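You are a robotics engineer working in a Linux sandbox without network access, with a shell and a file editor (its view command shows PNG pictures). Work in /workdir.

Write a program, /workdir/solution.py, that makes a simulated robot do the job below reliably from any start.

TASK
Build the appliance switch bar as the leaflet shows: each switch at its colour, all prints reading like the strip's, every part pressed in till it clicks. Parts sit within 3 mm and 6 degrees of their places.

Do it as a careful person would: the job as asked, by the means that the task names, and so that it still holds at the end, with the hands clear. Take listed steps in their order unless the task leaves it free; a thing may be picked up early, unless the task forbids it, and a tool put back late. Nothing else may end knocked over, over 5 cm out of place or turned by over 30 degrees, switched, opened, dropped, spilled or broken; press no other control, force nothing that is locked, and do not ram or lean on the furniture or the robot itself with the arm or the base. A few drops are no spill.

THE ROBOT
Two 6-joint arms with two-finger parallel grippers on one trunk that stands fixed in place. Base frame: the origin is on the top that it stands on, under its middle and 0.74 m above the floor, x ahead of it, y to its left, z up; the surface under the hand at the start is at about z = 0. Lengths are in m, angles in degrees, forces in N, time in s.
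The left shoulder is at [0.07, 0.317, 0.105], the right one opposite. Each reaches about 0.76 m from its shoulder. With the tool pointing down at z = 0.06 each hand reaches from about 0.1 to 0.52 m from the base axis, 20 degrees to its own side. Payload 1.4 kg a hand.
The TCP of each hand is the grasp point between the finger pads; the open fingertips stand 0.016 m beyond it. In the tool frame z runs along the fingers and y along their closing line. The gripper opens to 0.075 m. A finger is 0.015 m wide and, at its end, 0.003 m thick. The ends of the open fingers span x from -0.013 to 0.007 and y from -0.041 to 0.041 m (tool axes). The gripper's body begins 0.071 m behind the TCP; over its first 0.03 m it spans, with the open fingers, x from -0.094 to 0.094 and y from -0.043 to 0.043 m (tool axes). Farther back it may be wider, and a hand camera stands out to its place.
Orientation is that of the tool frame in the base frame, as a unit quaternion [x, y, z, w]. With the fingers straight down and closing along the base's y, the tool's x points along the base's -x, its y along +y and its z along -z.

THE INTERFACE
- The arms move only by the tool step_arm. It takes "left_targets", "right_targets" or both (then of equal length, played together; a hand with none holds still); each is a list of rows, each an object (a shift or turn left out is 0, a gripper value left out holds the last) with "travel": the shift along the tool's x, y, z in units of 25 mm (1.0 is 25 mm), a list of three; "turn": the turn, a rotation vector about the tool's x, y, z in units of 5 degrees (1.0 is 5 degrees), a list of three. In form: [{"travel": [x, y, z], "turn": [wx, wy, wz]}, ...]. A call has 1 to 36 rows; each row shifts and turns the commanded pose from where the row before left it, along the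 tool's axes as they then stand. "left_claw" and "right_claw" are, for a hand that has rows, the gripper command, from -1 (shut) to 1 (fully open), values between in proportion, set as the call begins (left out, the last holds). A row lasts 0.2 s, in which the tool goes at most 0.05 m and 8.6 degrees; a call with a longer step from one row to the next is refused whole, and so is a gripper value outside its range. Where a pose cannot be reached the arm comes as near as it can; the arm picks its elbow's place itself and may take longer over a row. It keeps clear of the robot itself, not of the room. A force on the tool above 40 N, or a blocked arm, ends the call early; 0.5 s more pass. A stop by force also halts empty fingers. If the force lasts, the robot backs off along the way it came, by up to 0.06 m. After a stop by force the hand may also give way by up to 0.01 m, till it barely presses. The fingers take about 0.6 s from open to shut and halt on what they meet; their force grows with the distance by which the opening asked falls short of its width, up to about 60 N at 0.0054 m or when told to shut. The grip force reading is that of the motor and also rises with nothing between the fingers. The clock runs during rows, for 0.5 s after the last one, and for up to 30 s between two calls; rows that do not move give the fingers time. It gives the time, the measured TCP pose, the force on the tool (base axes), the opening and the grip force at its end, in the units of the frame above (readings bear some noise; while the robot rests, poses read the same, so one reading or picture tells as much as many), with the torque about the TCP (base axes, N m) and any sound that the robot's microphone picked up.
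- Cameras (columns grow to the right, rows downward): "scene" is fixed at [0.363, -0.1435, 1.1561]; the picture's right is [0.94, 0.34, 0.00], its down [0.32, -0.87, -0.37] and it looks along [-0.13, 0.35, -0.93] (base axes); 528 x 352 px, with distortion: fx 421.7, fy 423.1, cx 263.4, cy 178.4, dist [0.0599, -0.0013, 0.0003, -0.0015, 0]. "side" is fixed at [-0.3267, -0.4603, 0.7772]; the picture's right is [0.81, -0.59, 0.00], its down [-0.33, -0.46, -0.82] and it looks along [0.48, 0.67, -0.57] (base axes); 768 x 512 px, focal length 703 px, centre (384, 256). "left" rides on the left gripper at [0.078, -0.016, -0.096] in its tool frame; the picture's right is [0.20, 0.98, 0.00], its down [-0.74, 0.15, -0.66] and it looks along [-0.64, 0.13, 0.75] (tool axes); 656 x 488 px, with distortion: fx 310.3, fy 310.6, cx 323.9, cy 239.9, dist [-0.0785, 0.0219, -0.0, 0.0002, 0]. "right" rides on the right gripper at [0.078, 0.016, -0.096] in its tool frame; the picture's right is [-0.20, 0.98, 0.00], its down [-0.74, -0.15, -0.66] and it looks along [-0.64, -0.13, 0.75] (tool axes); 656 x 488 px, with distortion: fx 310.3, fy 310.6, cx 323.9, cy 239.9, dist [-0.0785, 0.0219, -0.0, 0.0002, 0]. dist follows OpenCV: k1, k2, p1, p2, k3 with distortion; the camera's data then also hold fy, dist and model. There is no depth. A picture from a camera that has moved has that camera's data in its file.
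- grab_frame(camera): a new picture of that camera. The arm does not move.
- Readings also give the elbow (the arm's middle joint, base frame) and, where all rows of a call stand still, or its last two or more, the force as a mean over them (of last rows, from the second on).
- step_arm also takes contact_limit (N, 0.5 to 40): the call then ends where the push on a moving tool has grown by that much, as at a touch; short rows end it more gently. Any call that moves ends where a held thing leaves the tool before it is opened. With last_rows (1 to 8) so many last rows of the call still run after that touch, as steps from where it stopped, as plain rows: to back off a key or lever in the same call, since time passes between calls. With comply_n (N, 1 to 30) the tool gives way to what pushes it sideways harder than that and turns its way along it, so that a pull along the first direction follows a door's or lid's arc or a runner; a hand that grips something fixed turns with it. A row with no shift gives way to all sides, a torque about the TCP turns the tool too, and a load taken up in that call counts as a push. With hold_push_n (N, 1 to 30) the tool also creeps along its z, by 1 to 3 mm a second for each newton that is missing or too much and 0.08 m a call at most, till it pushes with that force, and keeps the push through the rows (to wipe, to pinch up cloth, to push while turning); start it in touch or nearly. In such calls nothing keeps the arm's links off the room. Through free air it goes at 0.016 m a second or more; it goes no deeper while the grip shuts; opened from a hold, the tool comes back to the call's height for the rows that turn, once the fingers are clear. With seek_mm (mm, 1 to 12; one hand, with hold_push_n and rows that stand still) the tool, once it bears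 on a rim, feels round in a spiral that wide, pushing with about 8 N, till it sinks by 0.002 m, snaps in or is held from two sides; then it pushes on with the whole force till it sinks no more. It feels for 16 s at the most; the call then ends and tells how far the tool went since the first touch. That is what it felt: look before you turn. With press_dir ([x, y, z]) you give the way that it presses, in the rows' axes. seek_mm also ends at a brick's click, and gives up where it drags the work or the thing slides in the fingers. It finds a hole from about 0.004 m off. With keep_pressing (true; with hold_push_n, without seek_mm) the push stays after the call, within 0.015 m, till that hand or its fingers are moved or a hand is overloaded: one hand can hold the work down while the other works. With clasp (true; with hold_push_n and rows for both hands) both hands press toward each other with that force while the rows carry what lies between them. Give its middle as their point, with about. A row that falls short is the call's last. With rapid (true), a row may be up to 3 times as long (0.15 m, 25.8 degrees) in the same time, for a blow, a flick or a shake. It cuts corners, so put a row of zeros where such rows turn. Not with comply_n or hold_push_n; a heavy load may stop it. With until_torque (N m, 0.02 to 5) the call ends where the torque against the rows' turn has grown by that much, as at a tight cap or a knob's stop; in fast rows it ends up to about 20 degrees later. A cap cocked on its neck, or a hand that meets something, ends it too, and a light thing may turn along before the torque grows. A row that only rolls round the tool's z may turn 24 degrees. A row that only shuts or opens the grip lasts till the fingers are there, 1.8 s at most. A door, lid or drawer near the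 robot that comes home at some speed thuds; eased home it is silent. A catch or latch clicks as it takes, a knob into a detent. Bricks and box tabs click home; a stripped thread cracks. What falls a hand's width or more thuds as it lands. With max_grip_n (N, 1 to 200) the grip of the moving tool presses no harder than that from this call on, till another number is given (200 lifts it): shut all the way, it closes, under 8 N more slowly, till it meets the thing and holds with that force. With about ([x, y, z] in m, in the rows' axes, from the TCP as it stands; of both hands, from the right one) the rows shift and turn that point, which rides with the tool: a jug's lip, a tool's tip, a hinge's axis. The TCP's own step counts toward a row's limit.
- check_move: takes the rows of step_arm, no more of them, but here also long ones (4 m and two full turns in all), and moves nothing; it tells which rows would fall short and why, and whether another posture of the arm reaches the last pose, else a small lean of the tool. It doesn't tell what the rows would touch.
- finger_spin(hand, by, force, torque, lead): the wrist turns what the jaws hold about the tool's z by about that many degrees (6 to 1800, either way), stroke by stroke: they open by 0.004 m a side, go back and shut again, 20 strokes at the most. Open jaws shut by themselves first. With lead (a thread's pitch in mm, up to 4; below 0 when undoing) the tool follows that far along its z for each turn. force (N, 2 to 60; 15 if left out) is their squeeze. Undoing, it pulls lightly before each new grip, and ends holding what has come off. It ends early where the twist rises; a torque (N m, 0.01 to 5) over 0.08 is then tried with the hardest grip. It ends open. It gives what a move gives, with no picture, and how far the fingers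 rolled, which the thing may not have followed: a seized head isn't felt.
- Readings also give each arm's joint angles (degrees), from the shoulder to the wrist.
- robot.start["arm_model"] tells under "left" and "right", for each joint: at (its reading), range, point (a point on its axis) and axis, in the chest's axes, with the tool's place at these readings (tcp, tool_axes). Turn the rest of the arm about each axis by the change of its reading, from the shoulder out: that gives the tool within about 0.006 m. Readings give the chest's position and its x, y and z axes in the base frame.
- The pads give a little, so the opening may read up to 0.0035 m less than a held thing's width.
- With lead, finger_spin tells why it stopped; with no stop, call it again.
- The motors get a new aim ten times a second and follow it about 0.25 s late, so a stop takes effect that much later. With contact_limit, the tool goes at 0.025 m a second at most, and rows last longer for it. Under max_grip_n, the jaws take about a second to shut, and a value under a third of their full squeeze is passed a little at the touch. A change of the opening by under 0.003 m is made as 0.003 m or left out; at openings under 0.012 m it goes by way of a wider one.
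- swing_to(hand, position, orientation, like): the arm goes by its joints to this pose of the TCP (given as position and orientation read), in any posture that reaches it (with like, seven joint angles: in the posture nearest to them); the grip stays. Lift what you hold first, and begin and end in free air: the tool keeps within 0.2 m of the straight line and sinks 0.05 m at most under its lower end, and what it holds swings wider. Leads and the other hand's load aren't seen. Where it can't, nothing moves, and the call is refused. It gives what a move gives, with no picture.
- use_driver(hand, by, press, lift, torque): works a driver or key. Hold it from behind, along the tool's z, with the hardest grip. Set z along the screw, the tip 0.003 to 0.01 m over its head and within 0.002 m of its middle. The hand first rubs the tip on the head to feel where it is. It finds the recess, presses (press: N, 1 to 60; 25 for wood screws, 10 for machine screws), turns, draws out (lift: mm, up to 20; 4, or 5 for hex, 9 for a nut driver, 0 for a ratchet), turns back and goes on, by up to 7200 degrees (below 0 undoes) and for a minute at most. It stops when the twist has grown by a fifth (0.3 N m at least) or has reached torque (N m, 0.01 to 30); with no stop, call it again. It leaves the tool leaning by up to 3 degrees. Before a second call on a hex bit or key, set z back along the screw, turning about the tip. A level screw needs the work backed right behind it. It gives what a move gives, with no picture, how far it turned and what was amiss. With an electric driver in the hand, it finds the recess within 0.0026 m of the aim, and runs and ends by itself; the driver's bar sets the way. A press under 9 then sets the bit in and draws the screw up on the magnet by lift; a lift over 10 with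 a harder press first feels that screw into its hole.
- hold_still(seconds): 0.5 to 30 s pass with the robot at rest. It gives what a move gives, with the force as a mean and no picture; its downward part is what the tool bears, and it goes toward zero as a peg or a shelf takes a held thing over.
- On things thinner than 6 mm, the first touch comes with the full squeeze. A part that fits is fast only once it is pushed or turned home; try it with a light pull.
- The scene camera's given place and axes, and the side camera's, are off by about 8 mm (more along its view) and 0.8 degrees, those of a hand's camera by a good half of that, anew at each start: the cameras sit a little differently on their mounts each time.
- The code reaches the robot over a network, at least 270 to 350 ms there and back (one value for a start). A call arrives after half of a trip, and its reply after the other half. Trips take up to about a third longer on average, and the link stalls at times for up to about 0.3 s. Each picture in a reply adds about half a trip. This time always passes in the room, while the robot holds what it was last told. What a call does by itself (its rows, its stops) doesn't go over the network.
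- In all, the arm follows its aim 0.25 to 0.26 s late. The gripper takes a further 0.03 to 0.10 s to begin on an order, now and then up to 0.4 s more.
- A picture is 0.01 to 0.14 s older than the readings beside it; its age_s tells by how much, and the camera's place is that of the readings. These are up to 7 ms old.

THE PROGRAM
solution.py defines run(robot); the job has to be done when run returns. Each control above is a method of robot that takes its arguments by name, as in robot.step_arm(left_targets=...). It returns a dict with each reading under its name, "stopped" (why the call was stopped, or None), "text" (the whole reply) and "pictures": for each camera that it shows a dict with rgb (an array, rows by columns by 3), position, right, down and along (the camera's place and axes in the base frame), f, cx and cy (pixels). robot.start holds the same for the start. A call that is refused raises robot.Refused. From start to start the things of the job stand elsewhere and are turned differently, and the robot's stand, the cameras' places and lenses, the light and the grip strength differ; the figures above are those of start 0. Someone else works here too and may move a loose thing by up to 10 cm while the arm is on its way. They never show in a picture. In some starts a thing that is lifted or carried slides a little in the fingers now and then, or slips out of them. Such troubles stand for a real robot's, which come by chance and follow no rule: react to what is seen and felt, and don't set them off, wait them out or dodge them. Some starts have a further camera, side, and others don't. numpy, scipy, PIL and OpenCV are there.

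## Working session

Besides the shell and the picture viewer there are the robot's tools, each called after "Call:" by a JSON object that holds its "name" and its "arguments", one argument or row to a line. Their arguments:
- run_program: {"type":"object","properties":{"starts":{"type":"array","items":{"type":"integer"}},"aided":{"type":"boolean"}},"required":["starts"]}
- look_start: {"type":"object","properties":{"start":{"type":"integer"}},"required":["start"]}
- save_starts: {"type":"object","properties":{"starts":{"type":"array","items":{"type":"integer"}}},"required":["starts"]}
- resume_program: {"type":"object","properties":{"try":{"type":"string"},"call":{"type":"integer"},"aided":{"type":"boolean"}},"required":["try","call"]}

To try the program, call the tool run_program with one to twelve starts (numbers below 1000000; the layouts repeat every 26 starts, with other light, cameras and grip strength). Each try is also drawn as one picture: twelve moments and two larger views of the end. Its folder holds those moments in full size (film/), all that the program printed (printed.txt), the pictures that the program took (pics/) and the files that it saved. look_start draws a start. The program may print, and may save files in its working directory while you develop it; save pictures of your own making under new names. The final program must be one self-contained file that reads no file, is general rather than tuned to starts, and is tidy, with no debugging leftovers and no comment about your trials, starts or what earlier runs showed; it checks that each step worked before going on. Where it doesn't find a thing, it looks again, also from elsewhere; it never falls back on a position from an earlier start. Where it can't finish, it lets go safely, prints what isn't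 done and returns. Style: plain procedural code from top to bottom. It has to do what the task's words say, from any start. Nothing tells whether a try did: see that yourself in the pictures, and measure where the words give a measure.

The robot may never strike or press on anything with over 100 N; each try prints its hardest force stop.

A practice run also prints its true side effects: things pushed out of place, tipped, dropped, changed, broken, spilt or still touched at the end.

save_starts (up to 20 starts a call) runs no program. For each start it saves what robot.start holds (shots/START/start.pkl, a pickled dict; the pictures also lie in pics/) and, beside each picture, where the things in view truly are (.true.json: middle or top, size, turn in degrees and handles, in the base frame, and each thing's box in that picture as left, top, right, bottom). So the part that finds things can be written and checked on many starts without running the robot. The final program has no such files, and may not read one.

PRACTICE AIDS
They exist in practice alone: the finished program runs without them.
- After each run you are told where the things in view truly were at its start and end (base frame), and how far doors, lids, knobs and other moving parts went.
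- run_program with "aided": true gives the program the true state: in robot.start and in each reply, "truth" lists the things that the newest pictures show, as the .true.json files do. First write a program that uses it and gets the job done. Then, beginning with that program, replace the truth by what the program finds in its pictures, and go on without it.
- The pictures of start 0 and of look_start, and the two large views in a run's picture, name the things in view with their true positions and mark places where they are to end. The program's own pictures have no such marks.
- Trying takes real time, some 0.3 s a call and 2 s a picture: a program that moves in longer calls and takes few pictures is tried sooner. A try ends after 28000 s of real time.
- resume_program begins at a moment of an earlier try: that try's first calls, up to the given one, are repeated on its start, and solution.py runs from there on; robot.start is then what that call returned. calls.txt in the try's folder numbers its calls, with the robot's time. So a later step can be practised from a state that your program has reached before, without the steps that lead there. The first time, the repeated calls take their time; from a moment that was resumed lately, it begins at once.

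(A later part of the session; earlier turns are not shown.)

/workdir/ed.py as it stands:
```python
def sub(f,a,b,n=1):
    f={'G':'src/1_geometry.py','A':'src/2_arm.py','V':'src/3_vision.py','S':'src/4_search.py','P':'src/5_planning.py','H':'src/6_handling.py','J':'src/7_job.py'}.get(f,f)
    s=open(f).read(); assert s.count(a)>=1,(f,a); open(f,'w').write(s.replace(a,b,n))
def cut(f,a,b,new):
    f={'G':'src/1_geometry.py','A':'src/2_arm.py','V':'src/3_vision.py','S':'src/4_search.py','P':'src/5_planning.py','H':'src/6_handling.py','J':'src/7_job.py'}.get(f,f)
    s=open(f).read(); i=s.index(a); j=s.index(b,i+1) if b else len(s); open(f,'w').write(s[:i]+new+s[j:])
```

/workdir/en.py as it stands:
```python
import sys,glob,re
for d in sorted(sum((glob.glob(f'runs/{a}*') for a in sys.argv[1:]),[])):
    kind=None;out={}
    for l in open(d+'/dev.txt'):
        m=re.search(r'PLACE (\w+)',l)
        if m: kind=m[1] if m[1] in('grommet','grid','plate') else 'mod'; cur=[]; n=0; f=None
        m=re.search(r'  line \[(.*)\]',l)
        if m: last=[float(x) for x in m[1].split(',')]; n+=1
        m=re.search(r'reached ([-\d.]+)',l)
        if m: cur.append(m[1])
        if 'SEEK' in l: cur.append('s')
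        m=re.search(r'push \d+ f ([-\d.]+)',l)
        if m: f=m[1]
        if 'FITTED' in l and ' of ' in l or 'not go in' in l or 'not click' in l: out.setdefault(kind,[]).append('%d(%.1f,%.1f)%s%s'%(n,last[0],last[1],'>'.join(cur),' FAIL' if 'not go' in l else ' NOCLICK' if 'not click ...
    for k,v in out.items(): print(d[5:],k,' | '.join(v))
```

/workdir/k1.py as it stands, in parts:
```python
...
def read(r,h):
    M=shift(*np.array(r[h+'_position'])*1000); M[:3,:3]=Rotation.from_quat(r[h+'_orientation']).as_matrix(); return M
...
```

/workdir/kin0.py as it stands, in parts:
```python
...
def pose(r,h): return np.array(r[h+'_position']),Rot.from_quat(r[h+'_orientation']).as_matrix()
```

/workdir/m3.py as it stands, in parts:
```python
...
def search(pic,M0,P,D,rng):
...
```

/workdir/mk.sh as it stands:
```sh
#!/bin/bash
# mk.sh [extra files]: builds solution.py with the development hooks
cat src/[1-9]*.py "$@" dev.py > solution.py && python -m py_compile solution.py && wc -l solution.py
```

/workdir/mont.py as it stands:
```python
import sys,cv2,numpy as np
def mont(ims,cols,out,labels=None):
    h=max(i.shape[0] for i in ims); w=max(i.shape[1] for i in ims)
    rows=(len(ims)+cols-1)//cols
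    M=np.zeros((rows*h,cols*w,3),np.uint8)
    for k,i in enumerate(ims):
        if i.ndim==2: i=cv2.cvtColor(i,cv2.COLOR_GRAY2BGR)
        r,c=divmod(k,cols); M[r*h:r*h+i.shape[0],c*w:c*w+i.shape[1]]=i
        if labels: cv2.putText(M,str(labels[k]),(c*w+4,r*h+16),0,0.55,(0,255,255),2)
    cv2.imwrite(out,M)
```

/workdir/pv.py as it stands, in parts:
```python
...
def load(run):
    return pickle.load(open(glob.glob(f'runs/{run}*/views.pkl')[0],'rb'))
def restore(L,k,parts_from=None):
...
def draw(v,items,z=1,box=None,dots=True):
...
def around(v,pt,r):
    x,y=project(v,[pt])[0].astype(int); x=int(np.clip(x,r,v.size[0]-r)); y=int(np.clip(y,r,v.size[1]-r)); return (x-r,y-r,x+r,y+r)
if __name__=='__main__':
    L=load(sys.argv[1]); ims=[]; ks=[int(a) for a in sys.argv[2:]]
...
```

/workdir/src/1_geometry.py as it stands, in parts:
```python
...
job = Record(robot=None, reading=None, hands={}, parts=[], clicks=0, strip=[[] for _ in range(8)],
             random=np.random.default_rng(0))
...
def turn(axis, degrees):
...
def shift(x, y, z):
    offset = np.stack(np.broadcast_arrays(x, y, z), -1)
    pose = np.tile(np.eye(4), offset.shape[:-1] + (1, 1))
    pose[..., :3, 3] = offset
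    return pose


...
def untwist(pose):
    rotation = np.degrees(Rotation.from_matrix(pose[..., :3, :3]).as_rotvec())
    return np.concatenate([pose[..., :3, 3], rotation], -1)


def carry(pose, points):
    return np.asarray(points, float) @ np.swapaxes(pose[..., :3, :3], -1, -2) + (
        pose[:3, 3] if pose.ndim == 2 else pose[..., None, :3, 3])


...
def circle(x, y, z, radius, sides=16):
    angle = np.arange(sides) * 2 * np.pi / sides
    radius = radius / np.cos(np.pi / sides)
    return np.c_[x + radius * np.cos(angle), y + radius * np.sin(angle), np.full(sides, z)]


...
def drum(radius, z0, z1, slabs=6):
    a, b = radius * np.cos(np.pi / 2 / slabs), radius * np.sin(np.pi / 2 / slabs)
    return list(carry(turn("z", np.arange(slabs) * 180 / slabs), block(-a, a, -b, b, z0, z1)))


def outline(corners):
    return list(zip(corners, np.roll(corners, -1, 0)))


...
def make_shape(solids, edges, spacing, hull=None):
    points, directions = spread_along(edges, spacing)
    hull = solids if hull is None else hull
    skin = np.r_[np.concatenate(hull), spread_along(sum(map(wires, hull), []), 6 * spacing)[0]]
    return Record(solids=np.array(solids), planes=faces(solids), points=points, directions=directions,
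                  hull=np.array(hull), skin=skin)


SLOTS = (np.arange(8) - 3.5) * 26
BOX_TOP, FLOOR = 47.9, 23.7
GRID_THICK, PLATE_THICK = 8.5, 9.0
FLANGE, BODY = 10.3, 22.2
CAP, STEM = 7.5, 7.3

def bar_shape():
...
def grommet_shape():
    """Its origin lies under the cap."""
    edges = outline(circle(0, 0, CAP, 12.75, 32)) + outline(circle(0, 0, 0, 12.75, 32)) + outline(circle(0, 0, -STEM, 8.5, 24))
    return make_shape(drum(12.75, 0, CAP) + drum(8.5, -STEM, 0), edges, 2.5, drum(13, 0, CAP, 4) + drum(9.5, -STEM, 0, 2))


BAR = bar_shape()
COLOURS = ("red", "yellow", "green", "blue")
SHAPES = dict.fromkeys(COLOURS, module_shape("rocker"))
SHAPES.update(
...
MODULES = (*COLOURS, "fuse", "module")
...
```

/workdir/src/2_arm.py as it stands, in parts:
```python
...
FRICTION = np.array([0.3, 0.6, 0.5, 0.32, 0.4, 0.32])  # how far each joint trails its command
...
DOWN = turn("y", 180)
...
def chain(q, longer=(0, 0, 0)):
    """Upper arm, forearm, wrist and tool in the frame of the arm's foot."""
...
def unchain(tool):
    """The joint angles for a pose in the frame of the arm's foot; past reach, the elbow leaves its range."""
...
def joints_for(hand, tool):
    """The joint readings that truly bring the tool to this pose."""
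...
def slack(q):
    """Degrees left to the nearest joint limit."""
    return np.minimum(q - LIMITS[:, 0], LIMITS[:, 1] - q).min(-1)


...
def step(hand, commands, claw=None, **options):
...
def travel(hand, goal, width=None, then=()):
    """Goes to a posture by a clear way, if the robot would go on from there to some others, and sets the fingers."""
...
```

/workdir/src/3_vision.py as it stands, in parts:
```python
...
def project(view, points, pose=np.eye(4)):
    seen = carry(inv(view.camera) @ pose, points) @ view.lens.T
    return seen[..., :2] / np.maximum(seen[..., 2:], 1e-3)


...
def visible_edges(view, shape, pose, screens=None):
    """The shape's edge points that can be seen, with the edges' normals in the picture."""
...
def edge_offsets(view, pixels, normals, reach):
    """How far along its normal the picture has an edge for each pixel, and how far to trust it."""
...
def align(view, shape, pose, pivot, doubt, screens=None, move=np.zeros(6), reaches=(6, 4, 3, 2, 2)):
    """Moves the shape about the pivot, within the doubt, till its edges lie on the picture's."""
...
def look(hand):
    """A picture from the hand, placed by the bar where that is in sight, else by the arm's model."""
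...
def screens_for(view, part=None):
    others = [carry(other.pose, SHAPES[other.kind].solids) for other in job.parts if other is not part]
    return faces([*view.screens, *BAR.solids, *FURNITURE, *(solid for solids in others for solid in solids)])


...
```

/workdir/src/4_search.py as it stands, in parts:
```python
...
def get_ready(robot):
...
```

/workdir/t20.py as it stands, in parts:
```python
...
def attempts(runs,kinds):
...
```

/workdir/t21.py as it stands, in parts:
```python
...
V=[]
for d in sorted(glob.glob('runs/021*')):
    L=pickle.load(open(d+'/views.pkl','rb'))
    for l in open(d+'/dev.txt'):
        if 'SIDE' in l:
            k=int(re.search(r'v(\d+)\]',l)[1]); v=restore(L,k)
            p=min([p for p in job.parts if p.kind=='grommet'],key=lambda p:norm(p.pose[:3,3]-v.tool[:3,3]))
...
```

View /workdir/v/a.png

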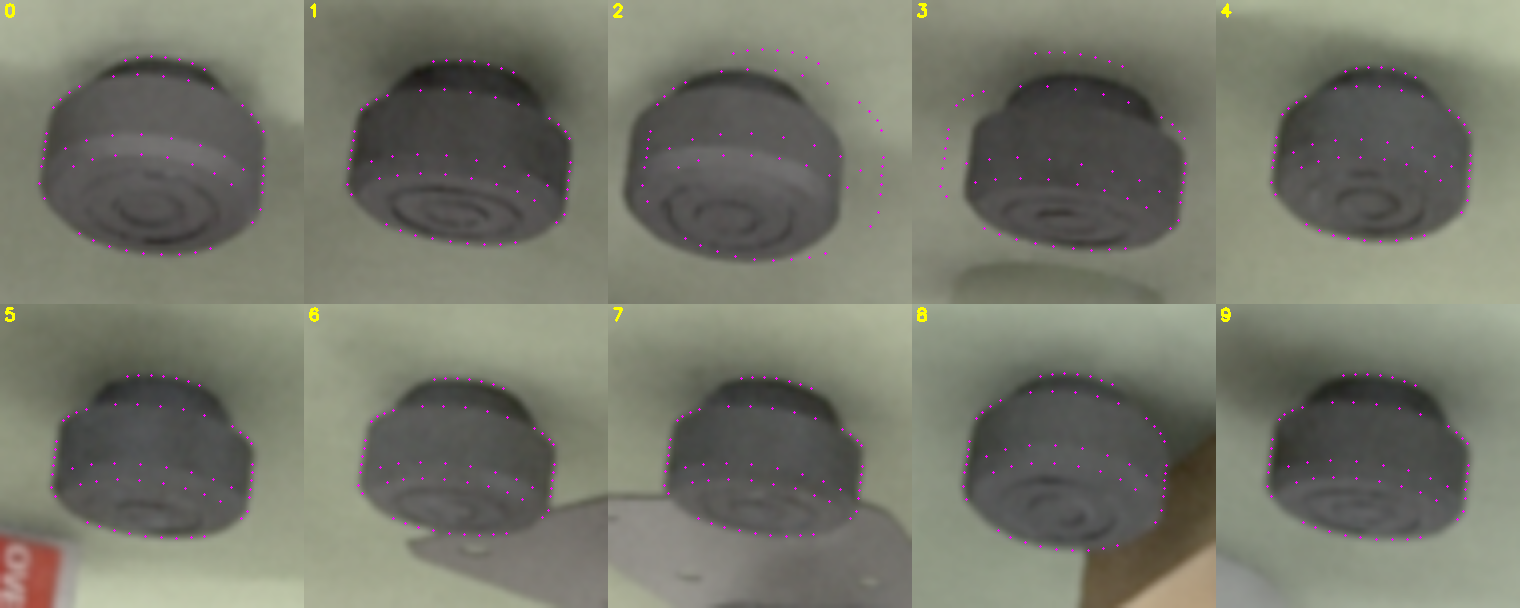

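```bash
cd /workdir && export OMP_NUM_THREADS=1 && python - <<'E'
from ed import *
sub('G','BOX_TOP, FLOOR = 47.9, 23.7','BOX_TOP, FLOOR = 47.9, 21.8')
sub('G','CAP, STEM = 7.5, 7.3','CAP, STEM = 9.0, 6.0')
cut('G','''    edges = outline(circle(0, 0, CAP, 12.75''','''

BAR = bar_shape()''','''    rims = ((CAP, 11.3), (CAP - 1.5, 12.8), (0, 12.8), (-STEM, 7.9))
    edges = sum((outline(circle(0, 0, z, radius, 32)) for z, radius in rims), [])
    solids = drum(12.8, 0, CAP - 1.5) + drum(11.3, 0, CAP) + drum(7.9, -STEM, 0)
    return make_shape(solids, edges, 2.5, drum(13, 0, CAP, 4) + drum(9.5, -STEM, 0, 2))
''')
E
cat > t22.py <<'E'
exec(open("pv.py").read().split("if __name__")[0])
import re
ims=[];lab=[]
for d in sorted(glob.glob('runs/021*'))[1:]:
    R={};L=pickle.load(open(d+'/views.pkl','rb'))
    for l in open(d+'/dev.txt'):
        if 'MAP' in l:
            t=l.split('MAP')[1].replace('[',' ').replace(']',' ').split(); k=int(re.search(r'v(\d+)\]',l)[1]); v=restore(L,k)
            p=v.hand.held; old=v.tool@v.hand.grip; pose=old@shift(0,0,-1.3); pads=v.tool@shift(0,0,10)
            for _ in range(2): r=align(v,SHAPES['grommet'],pose,pads,(1.5,.7,1.5,.5,2,.5),screens_for(v,p)); pose=r.pose
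            y=v.tool[:2,1]/norm(v.tool[:2,1]); x=np.array([y[1],-y[0]]); x*=np.sign(x@v.tool[:2,0])
            e=carry(pose,(0,0,-4))[:2]-(60,0); g=inv(v.tool)@pose
            R.setdefault(t[0],[]).append([e@x+float(t[3]),e@y+float(t[4]),float(t[6]),r.score,r.count,*g[:3,3],*g[:2,2]*57.3,pose[2,3]-FLOOR-float(t[5])])
    for r,A in R.items():
        A=np.array(A); ok=A[:,2]<1.5; print(d[14:],r,'centre',A[ok,:2].mean(0),'sd',A[ok,:2].std(0),'fit',A[:,3:].mean(0),'sd',A[:,5:10].std(0))
E
python t22.py
```

```text
5 0 centre [ 1.15 -0.51] sd [0.73 0.4 ] fit [  0.47  57.     5.    -0.41  20.65 -13.48   0.48   0.07] sd [0.35 0.13 0.23 0.35 0.05]
5 1 centre [ 0.98 -0.79] sd [0.65 0.5 ] fit [  0.53  56.86   3.83  -0.46  19.19 -14.33   0.23   0.3 ] sd [0.61 0.18 0.54 0.63 0.04]
7 0 centre [ 1.74 -0.76] sd [0.5  0.47] fit [  0.46  54.32   2.8   -0.51  18.6  -14.02   0.69   0.11] sd [0.48 0.14 0.34 0.7  0.1 ]
7 1 centre [ 0.26 -0.24] sd [0.33 0.5 ] fit [ 0.64 68.55  1.29 -0.19 19.04 -6.99  0.56  1.32] sd [0.13 0.04 0.16 0.15 0.09]
```

```bash
cd /workdir && export OMP_NUM_THREADS=1 && cat > t23.py <<'E'
exec(open("pv.py").read().split("if __name__")[0])
import re
ims=[];lab=[]
for d in sorted(glob.glob('runs/021*'))[1:]:
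    L=pickle.load(open(d+'/views.pkl','rb')); ks={}
    for l in open(d+'/dev.txt'):
        if 'MAP' in l: ks.setdefault(l.split('MAP')[1].split()[0],[]).append(int(re.search(r'v(\d+)\]',l)[1]))
    for k in [x for a in ks.values() for x in (a[0]-2,a[3])]:
        v=restore(L,k); p=v.hand.held; pose=v.tool@v.hand.grip@shift(0,0,-1.3); pads=v.tool@shift(0,0,10); sc=screens_for(v,p)
        for _ in range(2): r=align(v,SHAPES['grommet'],pose,pads,(1.5,.7,1.5,.5,2,.5),sc); pose=r.pose
        pts,n=visible_edges(v,SHAPES['grommet'],pose,sc); px=project(v,pts,pose); off,tr=edge_offsets(v,px,n,2)
        v.rgb=255*(v.rgb/255)**.55; box=around(v,pose[:3,3],38); im=draw(v,[],5,box)
        for (a,b),t in zip(px,tr): cv2.circle(im,(int((a-box[0]+.5)*5),int((b-box[1]+.5)*5)),1+int(t>.5),(255,0,255) if t>0 else (255,255,0),-1)
        ims.append(im); lab.append('%d %s'%(k,(inv(v.tool)@pose)[:3,3].round(1)))
mont(ims,4,'v/a.png',lab)
E
python t23.py
```

```text
(no output)
```

View /workdir/v/a.png

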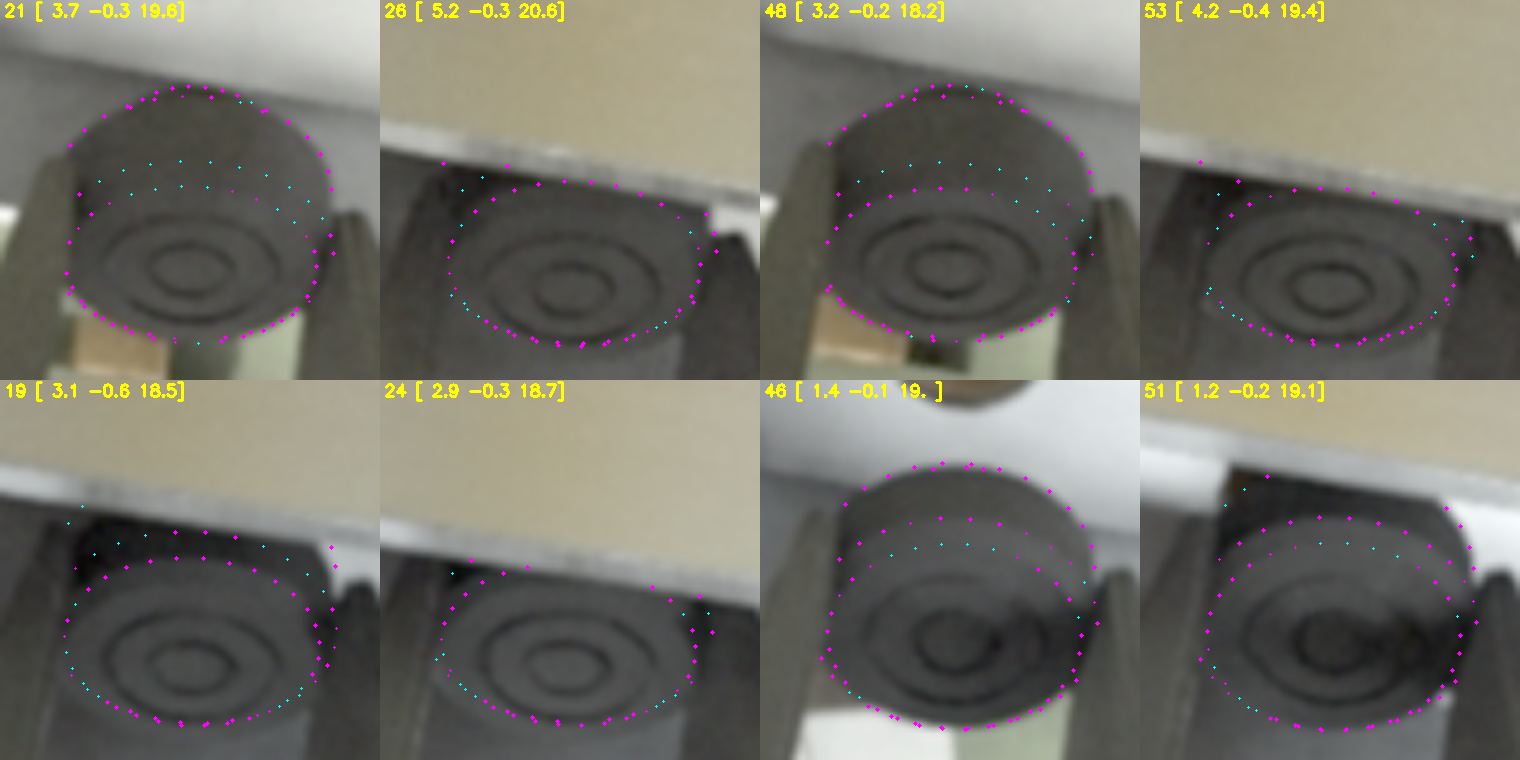

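```bash
cd /workdir && export OMP_NUM_THREADS=1 && python en.py 020 | grep -E "grid|plate" | cut -c1-120 | sed 's/020_start//' | tr '\n' ';'; echo; cat > t24.py <<'E'
exec(open("t20.py").read().split("if __name__=='__main__':\n  rows")[0])
rows=[]
for d,L,k,reached,drift,seat,fresh in attempts(['020'],MODULES):
    v=restore(L,k); p=v.hand.held; pose=v.tool@v.hand.grip
    r=align(v,SHAPES[p.kind],pose,v.tool@shift(0,0,10),(0.4, 0.3, 0.4, 0.4, 0.5, 0.4),screens_for(v,p)); pose=r.pose
    x=np.sign(v.tool[0,0]); e=carry(pose,(0,0,-BODY))-seat; g=inv(v.tool)@pose
    rows.append((reached,x*e[0],x*e[1],x*drift[0],x*drift[1],g[1,3],pose[2,3]-seat[2],r.score,x*pose[0,2]*57,x*pose[1,2]*57,int(d[14:]),k,seat[0],x))
A=np.array(sorted(rows)); np.set_printoptions(precision=1)
print(len(A),'ok mean',A[A[:,0]<1.5].mean(0),'sd',A[A[:,0]<1.5].std(0)); print(A[:,0]); print(A[A[:,0]>=1.5])
E
python t24.py
```

```text
0 grid 5(-1.1,0.1)1.7 f22.0;0 plate 3(0.3,0.0)1.9 f21.3;14 grid 2(-0.6,-0.2)1.8 f16.2;18 grid 3(-0.5,-0.1)2.2 f17.1;19 grid 5(-0.2,-0.0)1.6 f17.8;2 grid 5(-0.7,0.9)1.3 f16.2;2 plate 3(0.1,-0.2)2.9>1.2>s f18.6;20 grid 3(0.1,0.7)6.0>0.8>s f20.8;20 plate 5(-0.0,-0.7)1.8 f20.8;22 grid 5(-0.5,-0.0)1.2 f17.7;22 plate 3(0.2,-0.2)9.9>4.1>s FAIL | 5(-0.5,-0.9)3.2>1.1>s f18.8;23 grid 5(-1.5,-0.2)1.5 f16.0;24 grid 3(-0.4,-0.1)1.7 f16.2;5 grid 5(-0.8,0.1)5.4>0.4>s f15.1;7 grid 5(-1.1,0.6)2.0 f17.2;9 grid 4(-0.3,0.5)2.0 f17.2;9 plate 4(-0.2,-0.6)2.2 f19.4;
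68 ok mean [-1.3  0.1 -0.1 -0.2  0.1 -0.  25.4  0.8  0.1  0.  12.2 98.2  3.4  0.2] sd [ 1.   0.5  0.5  0.6  0.5  0.1  0.7  0.1  0.4  0.4  8.5 34.5 60.7  1. ]
[-3.2 -3.2 -2.8 -2.8 -2.6 -2.5 -2.5 -2.4 -2.4 -2.2 -2.1 -2.  -2.  -1.9 -1.8 -1.7 -1.7 -1.5 -1.4 -1.4 -1.4 -1.2 -1.2 -1.1 -1.1 -0.9 -0.9 -0.8 -0.8 -0.8 -0.8 -0.8 -0.7 -0.7 -0.4 -0.3 -0.2 -0.2 -0.2
 -0.1  0.   0.1  0.1  0.2  0.2  0.4  1.5  1.9  2.1  2.3  4.9  5.3  5.8  5.8  5.8  6.   6.2  6.4  6.4  6.8  6.8  7.   7.2  7.4  7.5  7.6  7.7  7.7]
[[  1.5  -0.1  -0.1  -0.    0.9  -0.2  23.4   0.6   0.4   0.2  20.   76.   13.    1. ]
 [  1.9  -0.4   0.3   1.    0.2  -0.2  24.8   0.7   0.3  -0.4   9.  115.  -65.    1. ]
 [  2.1  -0.3  -0.1  -0.6   0.2   0.   22.8   0.7   0.6   0.7  19.   62.  -91.    1. ]
 [  2.3   0.6  -0.3   0.6   1.   -0.2  26.    0.7  -0.2  -0.7   9.  112.  -65.    1. ]
 [  4.9  -0.2  -0.6   0.3   1.1   0.   25.8   0.6   0.1  -0.6   9.   98.   65.    1. ]
 [  5.3   0.3  -0.4  -0.2   1.4   0.1  26.8   0.7  -0.1  -1.   22.  120.   91.    1. ]
 [  5.8   0.2   0.   -0.2   0.6   0.   24.5   0.7   0.4  -0.1   0.  137.   39.    1. ]
 [  5.8   0.2  -0.3  -0.6  -0.5  -0.   24.7   0.8  -0.6  -0.2   0.   96.  -91.   -1. ]
 [  5.8   0.3   0.1   0.2   0.8  -0.2  24.8   0.6  -0.5  -0.4   9.   54.  -39.    1. ]
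 [  6.    0.2  -0.1  -0.1   0.8   0.1  25.9   0.7  -0.3  -0.1   5.   68.  -91.    1. ]
 [  6.2  -0.3   0.2  -0.2   0.5  -0.2  25.7   0.6  -0.3  -0.4   2.   98.   13.    1. ]
 [  6.4   0.1  -0.7   0.5   2.    0.1  26.1   0.8  -0.5  -1.    0.  117.   91.    1. ]
 [  6.4   0.4  -0.4  -0.1  -0.5  -0.   25.2   0.8  -0.2   0.1  22.   68.   13.   -1. ]
 [  6.8  -0.5   0.3  -1.7   2.   -0.2  25.2   0.6   0.8  -0.4   0.   86.  -91.    1. ]
 [  6.8   0.5  -0.4  -0.6  -1.1   0.   25.9   0.8   0.    0.8   0.   73.  -39.   -1. ]
 [  7.   -0.3  -0.1  -0.2  -0.1  -0.1  24.5   0.6   0.3  -0.3  22.   48.  -91.    1. ]
 [  7.2   0.    0.4   0.3  -1.1   0.1  23.5   0.7   0.2  -0.4   7.   55.  -91.   -1. ]
 [  7.4  -0.3  -0.4  -0.8   0.3   0.1  25.6   0.9   0.6   1.   20.  129.   39.   -1. ]
 [  7.5   0.2  -0.5   0.6  -1.2  -0.1  25.    0.8   0.1   0.3   9.   80.  -91.   -1. ]
 [  7.6   0.   -0.3   0.3   0.8  -0.2  26.1   0.6   0.2  -0.2  22.   61.   13.    1. ]
 [  7.7  -0.4  -0.3  -0.3  -0.9  -0.2  26.    0.7  -0.   -0.8   2.   82.   65.    1. ]
 [  7.7   0.1   0.1  -0.1  -1.4  -0.1  25.2   0.9  -0.2   0.8  24.   45.   13.   -1. ]]
```

```bash
cd /workdir && export OMP_NUM_THREADS=1 && cat > t25.py <<'E'
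exec(open("pv.py").read().split("if __name__")[0])
np.set_printoptions(precision=2)
R=[]
for d in sorted(glob.glob('runs/020*')):
    L=pickle.load(open(d+'/views.pkl','rb'))[:170]; rows=[]
    for a,b in zip(L,L[1:]):
        h,g=a['hand'],b['hand']
        if b['call']-a['call']==2 and h.name==g.name=='left' and any(b['held']) and np.abs(g.aim-h.aim)[[0,2]].max()==0:
            for j in (1,3,4,5):
                want=g.aim[j]-h.aim[j]; rows.append((int(d[14:]),j,want,g.q[j]-h.q[j],g.lean[j]!=h.lean[j],h.q[j]-h.aim[j],h.lean[j]))
    R+=rows
R=np.array(R)
for j in (1,3,4,5):
    A=R[R[:,1]==j]; z=A[A[:,2]==0]; print('joint',j+1,'idle moves sd %.3f'%z[:,3].std())
    for rev in (0,1):
        B=A[(A[:,2]!=0)&(A[:,4]==rev)]; e=(B[:,3]-B[:,2])*np.sign(B[:,2])
        print('  rev',rev,len(B),'want %.2f over %.2f sd %.2f'%(np.abs(B[:,2]).mean(),e.mean(),e.std()),'by run',np.array([e[B[:,0]==s].mean() for s in np.unique(B[:,0])]),'within sd %.2f'%np.concatenate([e[B[:,0]==s]-e[B[:,0]==s].mean() for s in np.unique(B[:,0])]).std())
E
python t25.py
```

```text
joint 2 idle moves sd 0.238
  rev 0 5 want 0.17 over 0.20 sd 0.11 by run [0.34 0.1  0.21 0.13] within sd 0.08
  rev 1 47 want 0.22 over 0.18 sd 0.20 by run [ 0.16  0.32 -0.04  0.43  0.18  0.13  0.49  0.01  0.15  0.14  0.26  0.1 ] within sd 0.17
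joint 4 idle moves sd 0.119
  rev 0 45 want 0.11 over 0.01 sd 0.15 by run [ 0.08  0.09 -0.04  0.16  0.02 -0.01  0.01 -0.07 -0.11 -0.   -0.03 -0.07] within sd 0.14
  rev 1 106 want 0.21 over 0.12 sd 0.17 by run [ 0.19  0.11 -0.2   0.16  0.09 -0.17  0.06  0.2   0.14  0.03  0.22] within sd 0.14
joint 5 idle moves sd 0.146
  rev 0 39 want 0.17 over -0.02 sd 0.12 by run [ 0.02 -0.   -0.12 -0.01 -0.07 -0.02 -0.13 -0.1  -0.01  0.05  0.06 -0.03] within sd 0.11
  rev 1 112 want 0.25 over 0.18 sd 0.17 by run [0.09 0.22 0.05 0.23 0.08 0.17 0.14 0.18 0.26 0.13 0.29 0.32] within sd 0.15
joint 6 idle moves sd 0.140
  rev 0 18 want 0.17 over -0.01 sd 0.16 by run [-0.06  0.03 -0.14  0.37 -0.11 -0.01  0.27] within sd 0.09
  rev 1 70 want 0.33 over 0.18 sd 0.24 by run [ 0.24 -0.02  0.2   0.47  0.13 -0.15 -0.05  0.25  0.16  0.21  0.1   0.23] within sd 0.22
```

```bash
cd /workdir && export OMP_NUM_THREADS=1 && cat > t25.py <<'E'
exec(open("pv.py").read().split("if __name__")[0])
np.set_printoptions(precision=2)
R=[]
for d in sorted(glob.glob('runs/020*')):
    L=pickle.load(open(d+'/views.pkl','rb'))[:170]; n=0
    for a,b in zip(L,L[1:]):
        h,g=a['hand'],b['hand']
        if b['call']-a['call']==2 and h.name==g.name=='left' and any(b['held']) and np.abs(g.aim-h.aim)[[0,2]].max()==0:
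            R.append((g.aim-h.aim,g.q-h.q,h.lean,g.lean,h.q-h.aim,g.q-g.aim,np.full(6,int(d[14:]))))
R=np.array(R)
for j in range(6):
    A=R[:,:,j]; z=A[A[:,0]==0]
    print('joint',j+1,len(z),'idle*lean mean %.2f sd %.2f'%((z[:,1]*z[:,2]).mean(),(z[:,1]*z[:,2]).std()),np.percentile(z[:,1]*z[:,2],(5,25,50,75,95)),'| q-aim for lean+ %.2f sd %.2f  lean- %.2f sd %.2f'%(A[A[:,3]>0,5].mean(),A[A[:,3]>0,5].std(),A[A[:,3]<0,5].mean(),A[A[:,3]<0,5].std()))
for r in R[R[:,6,0]==22][:12]: print('want',r[0],'got',r[1],'lean',r[3].astype(int),'q-aim',r[5])
E
python t25.py
```

```text
joint 1 173 idle*lean mean 0.01 sd 0.11 [-0.18 -0.07  0.03  0.09  0.2 ] | q-aim for lean+ 0.21 sd 0.21  lean- -0.19 sd 0.22
joint 2 121 idle*lean mean 0.16 sd 0.18 [-0.08  0.02  0.12  0.26  0.49] | q-aim for lean+ 0.21 sd 0.26  lean- -0.10 sd 0.22
joint 3 173 idle*lean mean 0.03 sd 0.09 [-0.11 -0.03  0.02  0.08  0.17] | q-aim for lean+ 0.31 sd 0.23  lean- -0.01 sd 0.30
joint 4 22 idle*lean mean 0.09 sd 0.10 [-0.05  0.03  0.06  0.14  0.27] | q-aim for lean+ 0.04 sd 0.22  lean- -0.01 sd 0.23
joint 5 22 idle*lean mean 0.09 sd 0.11 [-0.09  0.02  0.1   0.16  0.23] | q-aim for lean+ 0.08 sd 0.19  lean- -0.06 sd 0.19
joint 6 85 idle*lean mean 0.04 sd 0.13 [-0.15 -0.05  0.03  0.12  0.24] | q-aim for lean+ 0.13 sd 0.22  lean- -0.13 sd 0.25
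want [0.   0.   0.   0.21 0.22 0.  ] got [-0.11  0.08 -0.01  0.53  0.47 -0.16] lean [ 1 -1  1  1  1  1] q-aim [ 0.02  0.06  0.32 -0.04  0.26  0.02]
want [ 0.    0.    0.   -0.29 -0.13  0.  ] got [ 0.09 -0.08  0.03 -0.33 -0.42  0.14] lean [ 1 -1  1 -1 -1  1] q-aim [ 0.11 -0.02  0.35 -0.07 -0.04  0.15]
want [ 0.    0.    0.   -0.05  0.22  0.  ] got [ 0.05 -0.1   0.07 -0.13  0.21  0.04] lean [ 1 -1  1 -1  1  1] q-aim [ 0.16 -0.12  0.42 -0.15 -0.05  0.19]
want [ 0.   -0.14  0.    0.16 -0.16  0.  ] got [ 0.02  0.02 -0.08  0.59 -0.23  0.03] lean [-1 -1  1  1 -1  1] q-aim [-0.16 -0.05  0.38  0.16  0.08  0.22]
want [ 0.    0.    0.   -0.36 -0.07  0.  ] got [-0.03 -0.15  0.03 -0.58 -0.05 -0.01] lean [-1 -1  1 -1 -1  1] q-aim [-0.19 -0.2   0.41 -0.06  0.1   0.2 ]
want [ 0.    0.    0.    0.26 -0.05  0.  ] got [-0.05 -0.12 -0.01  0.3  -0.2  -0.03] lean [-1 -1  1  1 -1  1] q-aim [-0.24 -0.32  0.4  -0.02 -0.06  0.17]
want [0.   0.   0.   0.   0.22 0.  ] got [-0.26  0.2  -0.03  0.01  0.11 -0.26] lean [-1  1  1 -1  1 -1] q-aim [-0.28  0.22  0.27 -0.15 -0.26 -0.35]
want [ 0.    0.    0.   -0.05 -0.24  0.  ] got [ 0.01  0.   -0.01  0.05 -0.25  0.05] lean [-1  1  1 -1 -1 -1] q-aim [-0.28  0.23  0.26 -0.04 -0.27 -0.3 ]
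want [ 0.    0.    0.    0.22 -0.77 -0.44] got [-0.1   0.15  0.03  0.32 -1.2  -1.05] lean [-1  1  1  1 -1 -1] q-aim [-0.19  0.01  0.63  0.08 -0.39 -0.22]
want [ 0.    0.    0.   -0.06  0.33  0.43] got [-0.03  0.28 -0.08 -0.23  0.68  0.52] lean [-1  1  1 -1  1  1] q-aim [-0.23  0.28  0.55 -0.08 -0.04 -0.13]
want [ 0.   -0.19  0.    0.13 -0.36 -0.12] got [ 0.16 -0.53 -0.06  0.26 -0.34  0.09] lean [-1 -1  1  1 -1 -1] q-aim [-0.06 -0.05  0.49  0.04 -0.02  0.08]
want [0.   0.   0.   0.25 0.14 0.26] got [-0.06 -0.1  -0.02  0.56  0.12  0.49] lean [-1 -1  1  1  1  1] q-aim [-0.12 -0.51  0.85  0.11 -0.04  0.12]
```

```bash
cd /workdir && export OMP_NUM_THREADS=1 && cat > x8.py <<'E'
def run(robot):
    get_ready(robot); hand = job.hands['left']; out = []
    for x in (-80, 60):
        tool = shift(x, 0, 95) @ DOWN @ turn('z', 180)
        q = min(joints_for(hand, np.array([tool, tool @ turn('z', 180)])), key=lambda q: -slack(q))
        travel(hand, q, 38); aim = hand.aim.copy()
        def go(qs):
            c = [hand.command] + list(hand.foot @ chain(np.array(qs))[3]); hand.command = c[-1]; step(hand, c)
        go([aim])
        for k in range(60):
            want = job.random.choice([-1, 1], 6) * job.random.choice([0, 0.08, 0.15, 0.3, 0.6, 1.2], 6)
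            want = np.where(np.abs(aim + want - q) > 1.6, -want, want)
            hold = k % 2 + 1; lead = np.sign(want) * FRICTION * job.random.choice([0.8, 1.0, 1.2])
            before = hand.q, np.array(job.reading['left_joint angles'])[[0, 1, 3, 4, 5, 6]]
            go([aim + want + lead] * (hold + 1) + [aim + want]); aim = aim + want
            v = look(hand) if k < 20 else None
            out.append((x, hold, want, lead, before[0] - aim + want, hand.q - aim, np.array(job.reading['left_joint angles'])[[0, 1, 3, 4, 5, 6]] - before[1], None if v is None else (v.tool, hand.read)))
        hand.aim, hand.lean = aim, np.zeros(6)
    _pk.dump(out, open('resp.pkl', 'wb'))
E
./mk.sh x8.py
```

```text
1708 solution.py
```

Call:
{"name": "run_program", "arguments": {
  "starts": [9,5,22]
}}

```text
start 9: the program ran to its end; ended at 253 s after 183 calls; force stops 0; side effects: none; picture: runs/022_start9/film.png
truly, at the start (base frame, m): cable grommet middle [0.187, 0.005, 0.008], turned -140.0 degrees; cable grommet middle [0.416, -0.024, 0.008], turned -14.0 degrees; grid frame middle [0.42, 0.465, 0.017], turned -90.0 degrees; red oven switch module middle [0.137, 0.09, 0.012], turned 72.0 degrees; blue fridge switch module middle [0.332, 0.513, 0.012], turned 110.0 degrees; green washer switch module middle [0.09, 0.486, 0.012], turned 33.0 degrees; yellow hood switch module middle [0.302, 0.719, 0.012], turned -141.0 degrees; fuse module middle [0.203, 0.276, 0.012], turned -129.0 degrees; fuse module middle [0.277, 0.592, 0.012], turned 167.0 degrees; fuse module middle [0.298, 0.129, 0.012], turned 21.0 degrees; fuse module middle [0.208, 0.47, 0.012], turned 174.0 degrees; clip-on face plate middle [0.42, 0.155, 0.017], turned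 -90.0 degrees; red tap valve middle [0.415, -0.25, 0.035], turned -90.0 degrees; cross handle middle [0.33, -0.265, 0.007], turned -100.0 degrees; blue tap valve middle [0.415, -0.18, 0.035], turned -90.0 degrees; spout bush middle [0.33, -0.175, 0.011], turned -90.0 degrees
truly, at the end (base frame, m): cable grommet middle [0.187, 0.005, 0.008], turned -140.0 degrees; cable grommet middle [0.416, -0.024, 0.008], turned -14.0 degrees; grid frame middle [0.42, 0.465, 0.017], turned -90.0 degrees; red oven switch module middle [0.137, 0.09, 0.012], turned 72.0 degrees; blue fridge switch module middle [0.332, 0.513, 0.012], turned 110.0 degrees; green washer switch module middle [0.09, 0.486, 0.012], turned 33.0 degrees; yellow hood switch module middle [0.302, 0.719, 0.012], turned -141.0 degrees; fuse module middle [0.203, 0.276, 0.012], turned -129.0 degrees; fuse module middle [0.277, 0.592, 0.012], turned 167.0 degrees; fuse module middle [0.298, 0.129, 0.012], turned 21.0 degrees; fuse module middle [0.208, 0.47, 0.012], turned 174.0 degrees; clip-on face plate middle [0.42, 0.155, 0.017], turned -90.0 degrees; pillar base ring middle [0.245, -0.275, 0.004], turned -90.0 degrees; cross handle middle [0.33, -0.265, 0.007], turned -100.0 degrees; blue index button middle [0.245, -0.2, 0.008], turned -90.0 degrees; spout bush middle [0.33, -0.175, 0.011], turned -90.0 degrees

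start 5: the program ran to its end; ended at 244 s after 183 calls; force stops 0; side effects: none; picture: runs/022_start5/film.png
truly, at the start (base frame, m): cable grommet middle [0.147, 0.09, 0.008], turned -5.0 degrees; cable grommet middle [0.09, -0.164, 0.008], turned -85.0 degrees; grid frame middle [0.42, 0.265, 0.017], turned -90.0 degrees; red oven switch module middle [0.103, 0.022, 0.012], turned -117.0 degrees; blue fridge switch module middle [0.211, 0.454, 0.012], turned 26.0 degrees; green washer switch module middle [0.126, 0.206, 0.012], turned 88.0 degrees; yellow hood switch module middle [0.262, 0.336, 0.012], turned -68.0 degrees; fuse module middle [0.359, 0.142, 0.012], turned -170.0 degrees; fuse module middle [0.333, 0.39, 0.012], turned 63.0 degrees; fuse module middle [0.426, -0.288, 0.012], turned 74.0 degrees; fuse module middle [0.21, 0.193, 0.012], turned -10.0 degrees; clip-on face plate middle [0.42, -0.045, 0.017], turned -90.0 degrees; blue tap valve middle [0.415, -0.38, 0.035], turned -90.0 degrees; spout bush middle [0.33, -0.375, 0.011], turned -90.0 degrees; valve shroud middle [0.255, -0.325, 0.017], turned -90.0 degrees; red tap valve middle [0.415, -0.45, 0.035], turned -90.0 degrees
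truly, at the end (base frame, m): cable grommet middle [0.147, 0.09, 0.008], turned -5.0 degrees; cable grommet middle [0.09, -0.164, 0.008], turned -85.0 degrees; grid frame middle [0.42, 0.265, 0.017], turned -90.0 degrees; red oven switch module middle [0.103, 0.022, 0.012], turned -117.0 degrees; blue fridge switch module middle [0.211, 0.454, 0.012], turned 26.0 degrees; green washer switch module middle [0.126, 0.206, 0.012], turned 88.0 degrees; yellow hood switch module middle [0.262, 0.336, 0.012], turned -68.0 degrees; fuse module middle [0.359, 0.142, 0.012], turned -170.0 degrees; fuse module middle [0.333, 0.39, 0.012], turned 63.0 degrees; fuse module middle [0.426, -0.288, 0.012], turned 74.0 degrees; fuse module middle [0.21, 0.193, 0.012], turned -10.0 degrees; clip-on face plate middle [0.42, -0.045, 0.017], turned -90.0 degrees; valve shroud middle [0.255, -0.325, 0.017], turned -90.0 degrees; spout bush middle [0.33, -0.375, 0.011], turned -90.0 degrees; blue index button middle [0.245, -0.4, 0.008], turned -90.0 degrees; blue tap valve middle [0.415, -0.38, 0.035], turned -90.0 degrees

start 22: the program ran to its end; ended at 249 s after 183 calls; force stops 0; side effects: none; picture: runs/022_start22/film.png
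truly, at the start (base frame, m): cable grommet middle [0.213, 0.157, 0.008], turned -133.0 degrees; cable grommet middle [0.413, -0.035, 0.008], turned -36.0 degrees; grid frame middle [0.423, 0.472, 0.017], turned -90.0 degrees; red oven switch module middle [0.271, -0.011, 0.012], turned -136.0 degrees; blue fridge switch module middle [0.218, 0.551, 0.012], turned -37.0 degrees; green washer switch module middle [0.301, 0.514, 0.012], turned 152.0 degrees; yellow hood switch module middle [0.221, 0.655, 0.012], turned -133.0 degrees; fuse module middle [0.305, 0.608, 0.012], turned -124.0 degrees; fuse module middle [0.37, 0.717, 0.012], turned -154.0 degrees; fuse module middle [0.077, 0.075, 0.012], turned -150.0 degrees; fuse module middle [0.142, 0.313, 0.012], turned 105.0 degrees; clip-on face plate middle [0.42, 0.155, 0.017], turned -90.0 degrees; red tap valve middle [0.415, -0.25, 0.035], turned -90.0 degrees; cross handle middle [0.33, -0.265, 0.007], turned -100.0 degrees; blue tap valve middle [0.415, -0.18, 0.035], turned -90.0 degrees; spout bush middle [0.33, -0.175, 0.011], turned -90.0 degrees
truly, at the end (base frame, m): cable grommet middle [0.213, 0.157, 0.008], turned -133.0 degrees; cable grommet middle [0.413, -0.035, 0.008], turned -36.0 degrees; grid frame middle [0.423, 0.472, 0.017], turned -90.0 degrees; red oven switch module middle [0.271, -0.011, 0.012], turned -136.0 degrees; blue fridge switch module middle [0.218, 0.551, 0.012], turned -37.0 degrees; green washer switch module middle [0.301, 0.514, 0.012], turned 152.0 degrees; yellow hood switch module middle [0.221, 0.655, 0.012], turned -133.0 degrees; fuse module middle [0.305, 0.608, 0.012], turned -124.0 degrees; fuse module middle [0.37, 0.717, 0.012], turned -154.0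 degrees; fuse module middle [0.077, 0.075, 0.012], turned -150.0 degrees; fuse module middle [0.142, 0.313, 0.012], turned 105.0 degrees; clip-on face plate middle [0.42, 0.155, 0.017], turned -90.0 degrees; pillar base ring middle [0.245, -0.275, 0.004], turned -90.0 degrees; cross handle middle [0.33, -0.265, 0.007], turned -100.0 degrees; blue index button middle [0.245, -0.2, 0.008], turned -90.0 degrees; spout bush middle [0.33, -0.175, 0.011], turned -90.0 degrees
```

```bash
cd /workdir && export OMP_NUM_THREADS=1 && cat > t26.py <<'E'
exec(open("pv.py").read().split("if __name__")[0])
np.set_printoptions(precision=2)
D=[]
for s in (9,5,22):
    o=pickle.load(open(f'runs/022_start{s}/resp.pkl','rb'))
    D+=[(s,x,h,w,l,b,a,j) for x,h,w,l,b,a,j,_ in o]
    # picture motion against reading motion
    e=[untwist(inv(inv(p[-1][1])@q[-1][1])@inv(p[-1][0])@q[-1][0]) for p,q in zip(o,o[1:]) if p[-1] and q[-1]]
    print(s,'picture minus reading, sd',np.std(e,0))
S=np.array([d[0] for d in D]);H=np.array([d[2] for d in D]);W,Ld,B,A,J=(np.array([d[k] for d in D]) for k in (3,4,5,6,7))
G=A-B+W
print('pose-derived minus joint reading sd',(G-J).std(0))
for j in range(6):
    print('joint',j+1,'idle sd %.3f'%G[W[:,j]==0,j].std(),end=' | ')
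    for w in (.08,.15,.3,.6,1.2):
        m=np.isclose(np.abs(W[:,j]),w); e=(G[m,j]-W[m,j])*np.sign(W[m,j]); print('%.2f: %+.2f~%.2f'%(w,e.mean(),e.std()),end='  ')
    m=W[:,j]!=0; sg=np.sign(W[m,j]); X=np.c_[np.abs(Ld[m,j])-FRICTION[j],H[m]-1.5,(B[m,j]-B[:,j].mean())*sg,np.abs(W[m,j])-.4,(S[m,None]==[9,5,22])]
    c=np.linalg.lstsq(X,(G[m,j]-W[m,j])*sg,rcond=None)[0]; print('\n      lead,hold,before,size,runs',c,'res %.2f'%np.std(X@c-(G[m,j]-W[m,j])*sg))
E
python t26.py
```

```text
9 picture minus reading, sd [0.71 0.37 0.22 0.08 0.09 0.14]
5 picture minus reading, sd [0.51 0.37 0.19 0.09 0.08 0.12]
22 picture minus reading, sd [0.49 0.36 0.18 0.09 0.09 0.1 ]
pose-derived minus joint reading sd [1.13 0.08 0.08 0.07 1.09 1.2 ]
joint 1 idle sd 0.110 | 0.08: -0.01~0.12  0.15: -0.03~0.12  0.30: -0.03~0.15  0.60: -0.09~0.18  1.20: -0.10~0.16  
      lead,hold,before,size,runs [ 0.34  0.03 -0.47 -0.06 -0.05 -0.03 -0.05] res 0.12
joint 2 idle sd 0.088 | 0.08: +0.10~0.21  0.15: +0.05~0.20  0.30: +0.04~0.23  0.60: -0.03~0.23  1.20: -0.06~0.26  
      lead,hold,before,size,runs [ 0.76  0.04 -0.61 -0.12  0.03 -0.01  0.09] res 0.17
joint 3 idle sd 0.084 | 0.08: +0.08~0.18  0.15: -0.00~0.20  0.30: +0.04~0.23  0.60: -0.03~0.31  1.20: -0.05~0.26  
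      lead,hold,before,size,runs [ 0.85  0.02 -0.52 -0.09 -0.01  0.02  0.02] res 0.19
joint 4 idle sd 0.106 | 0.08: +0.09~0.14  0.15: +0.04~0.17  0.30: -0.01~0.16  0.60: -0.02~0.19  1.20: -0.06~0.20  
      lead,hold,before,size,runs [ 0.3   0.04 -0.37 -0.12  0.05 -0.02  0.01] res 0.15
joint 5 idle sd 0.098 | 0.08: +0.04~0.12  0.15: -0.01~0.14  0.30: -0.06~0.14  0.60: -0.08~0.18  1.20: -0.15~0.15  
      lead,hold,before,size,runs [ 0.58  0.03 -0.61 -0.13 -0.05 -0.03 -0.03] res 0.11
joint 6 idle sd 0.108 | 0.08: +0.06~0.16  0.15: +0.03~0.19  0.30: +0.00~0.17  0.60: +0.02~0.23  1.20: -0.06~0.21  
      lead,hold,before,size,runs [ 0.58  0.02 -0.64 -0.1   0.03  0.01  0.01] res 0.15
```

```bash
cd /workdir && export OMP_NUM_THREADS=1 && cat > t27.py <<'E'
exec(open("pv.py").read().split("if __name__")[0])
np.set_printoptions(precision=2)
for s in (9,5,22):
    o=pickle.load(open(f'runs/022_start{s}/resp.pkl','rb')); L=load(f'022_start{s}'); foot=L[0]['hand'].foot
    P=[];R=[];C=[]
    for p,q in zip(o,o[1:]):
        if p[-1] and q[-1]:
            tip=shift(0,0,35)
            P.append(untwist(inv(p[-1][0]@tip)@q[-1][0]@tip)); R.append(untwist(inv(p[-1][1]@tip)@q[-1][1]@tip))
            a=unchain(inv(foot)@p[-1][1]); C.append(untwist(inv(chain(a)[3]@tip)@chain(a+q[2])[3]@tip))
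    P,R,C=map(np.array,(P,R,C)); pr,pc,rc=(P-R).var(0),(P-C).var(0),(R-C).var(0)
    f=lambda x:np.sign(x)*np.sqrt(np.abs(x))
    print(s,'pic noise',f((pr+pc-rc)/4),'read noise',f((pr+rc-pc)/4),'move error',f((pc+rc-pr)/2))
E
python t27.py
```

```text
9 pic noise [ 0.54 -0.21  0.11 -0.03  0.04  0.1 ] read noise [-0.17  0.35  0.1   0.06  0.05 -0.03] move error [0.8  0.9  0.88 0.22 0.19 0.2 ]
5 pic noise [0.32 0.19 0.19 0.05 0.05 0.08] read noise [ 0.21  0.2  -0.14  0.04  0.02  0.04] move error [0.71 1.   0.94 0.2  0.18 0.17]
22 pic noise [0.35 0.32 0.11 0.07 0.03 0.07] read noise [ 0.13 -0.16  0.05 -0.03  0.06  0.03] move error [0.76 0.85 0.78 0.26 0.2  0.15]
```

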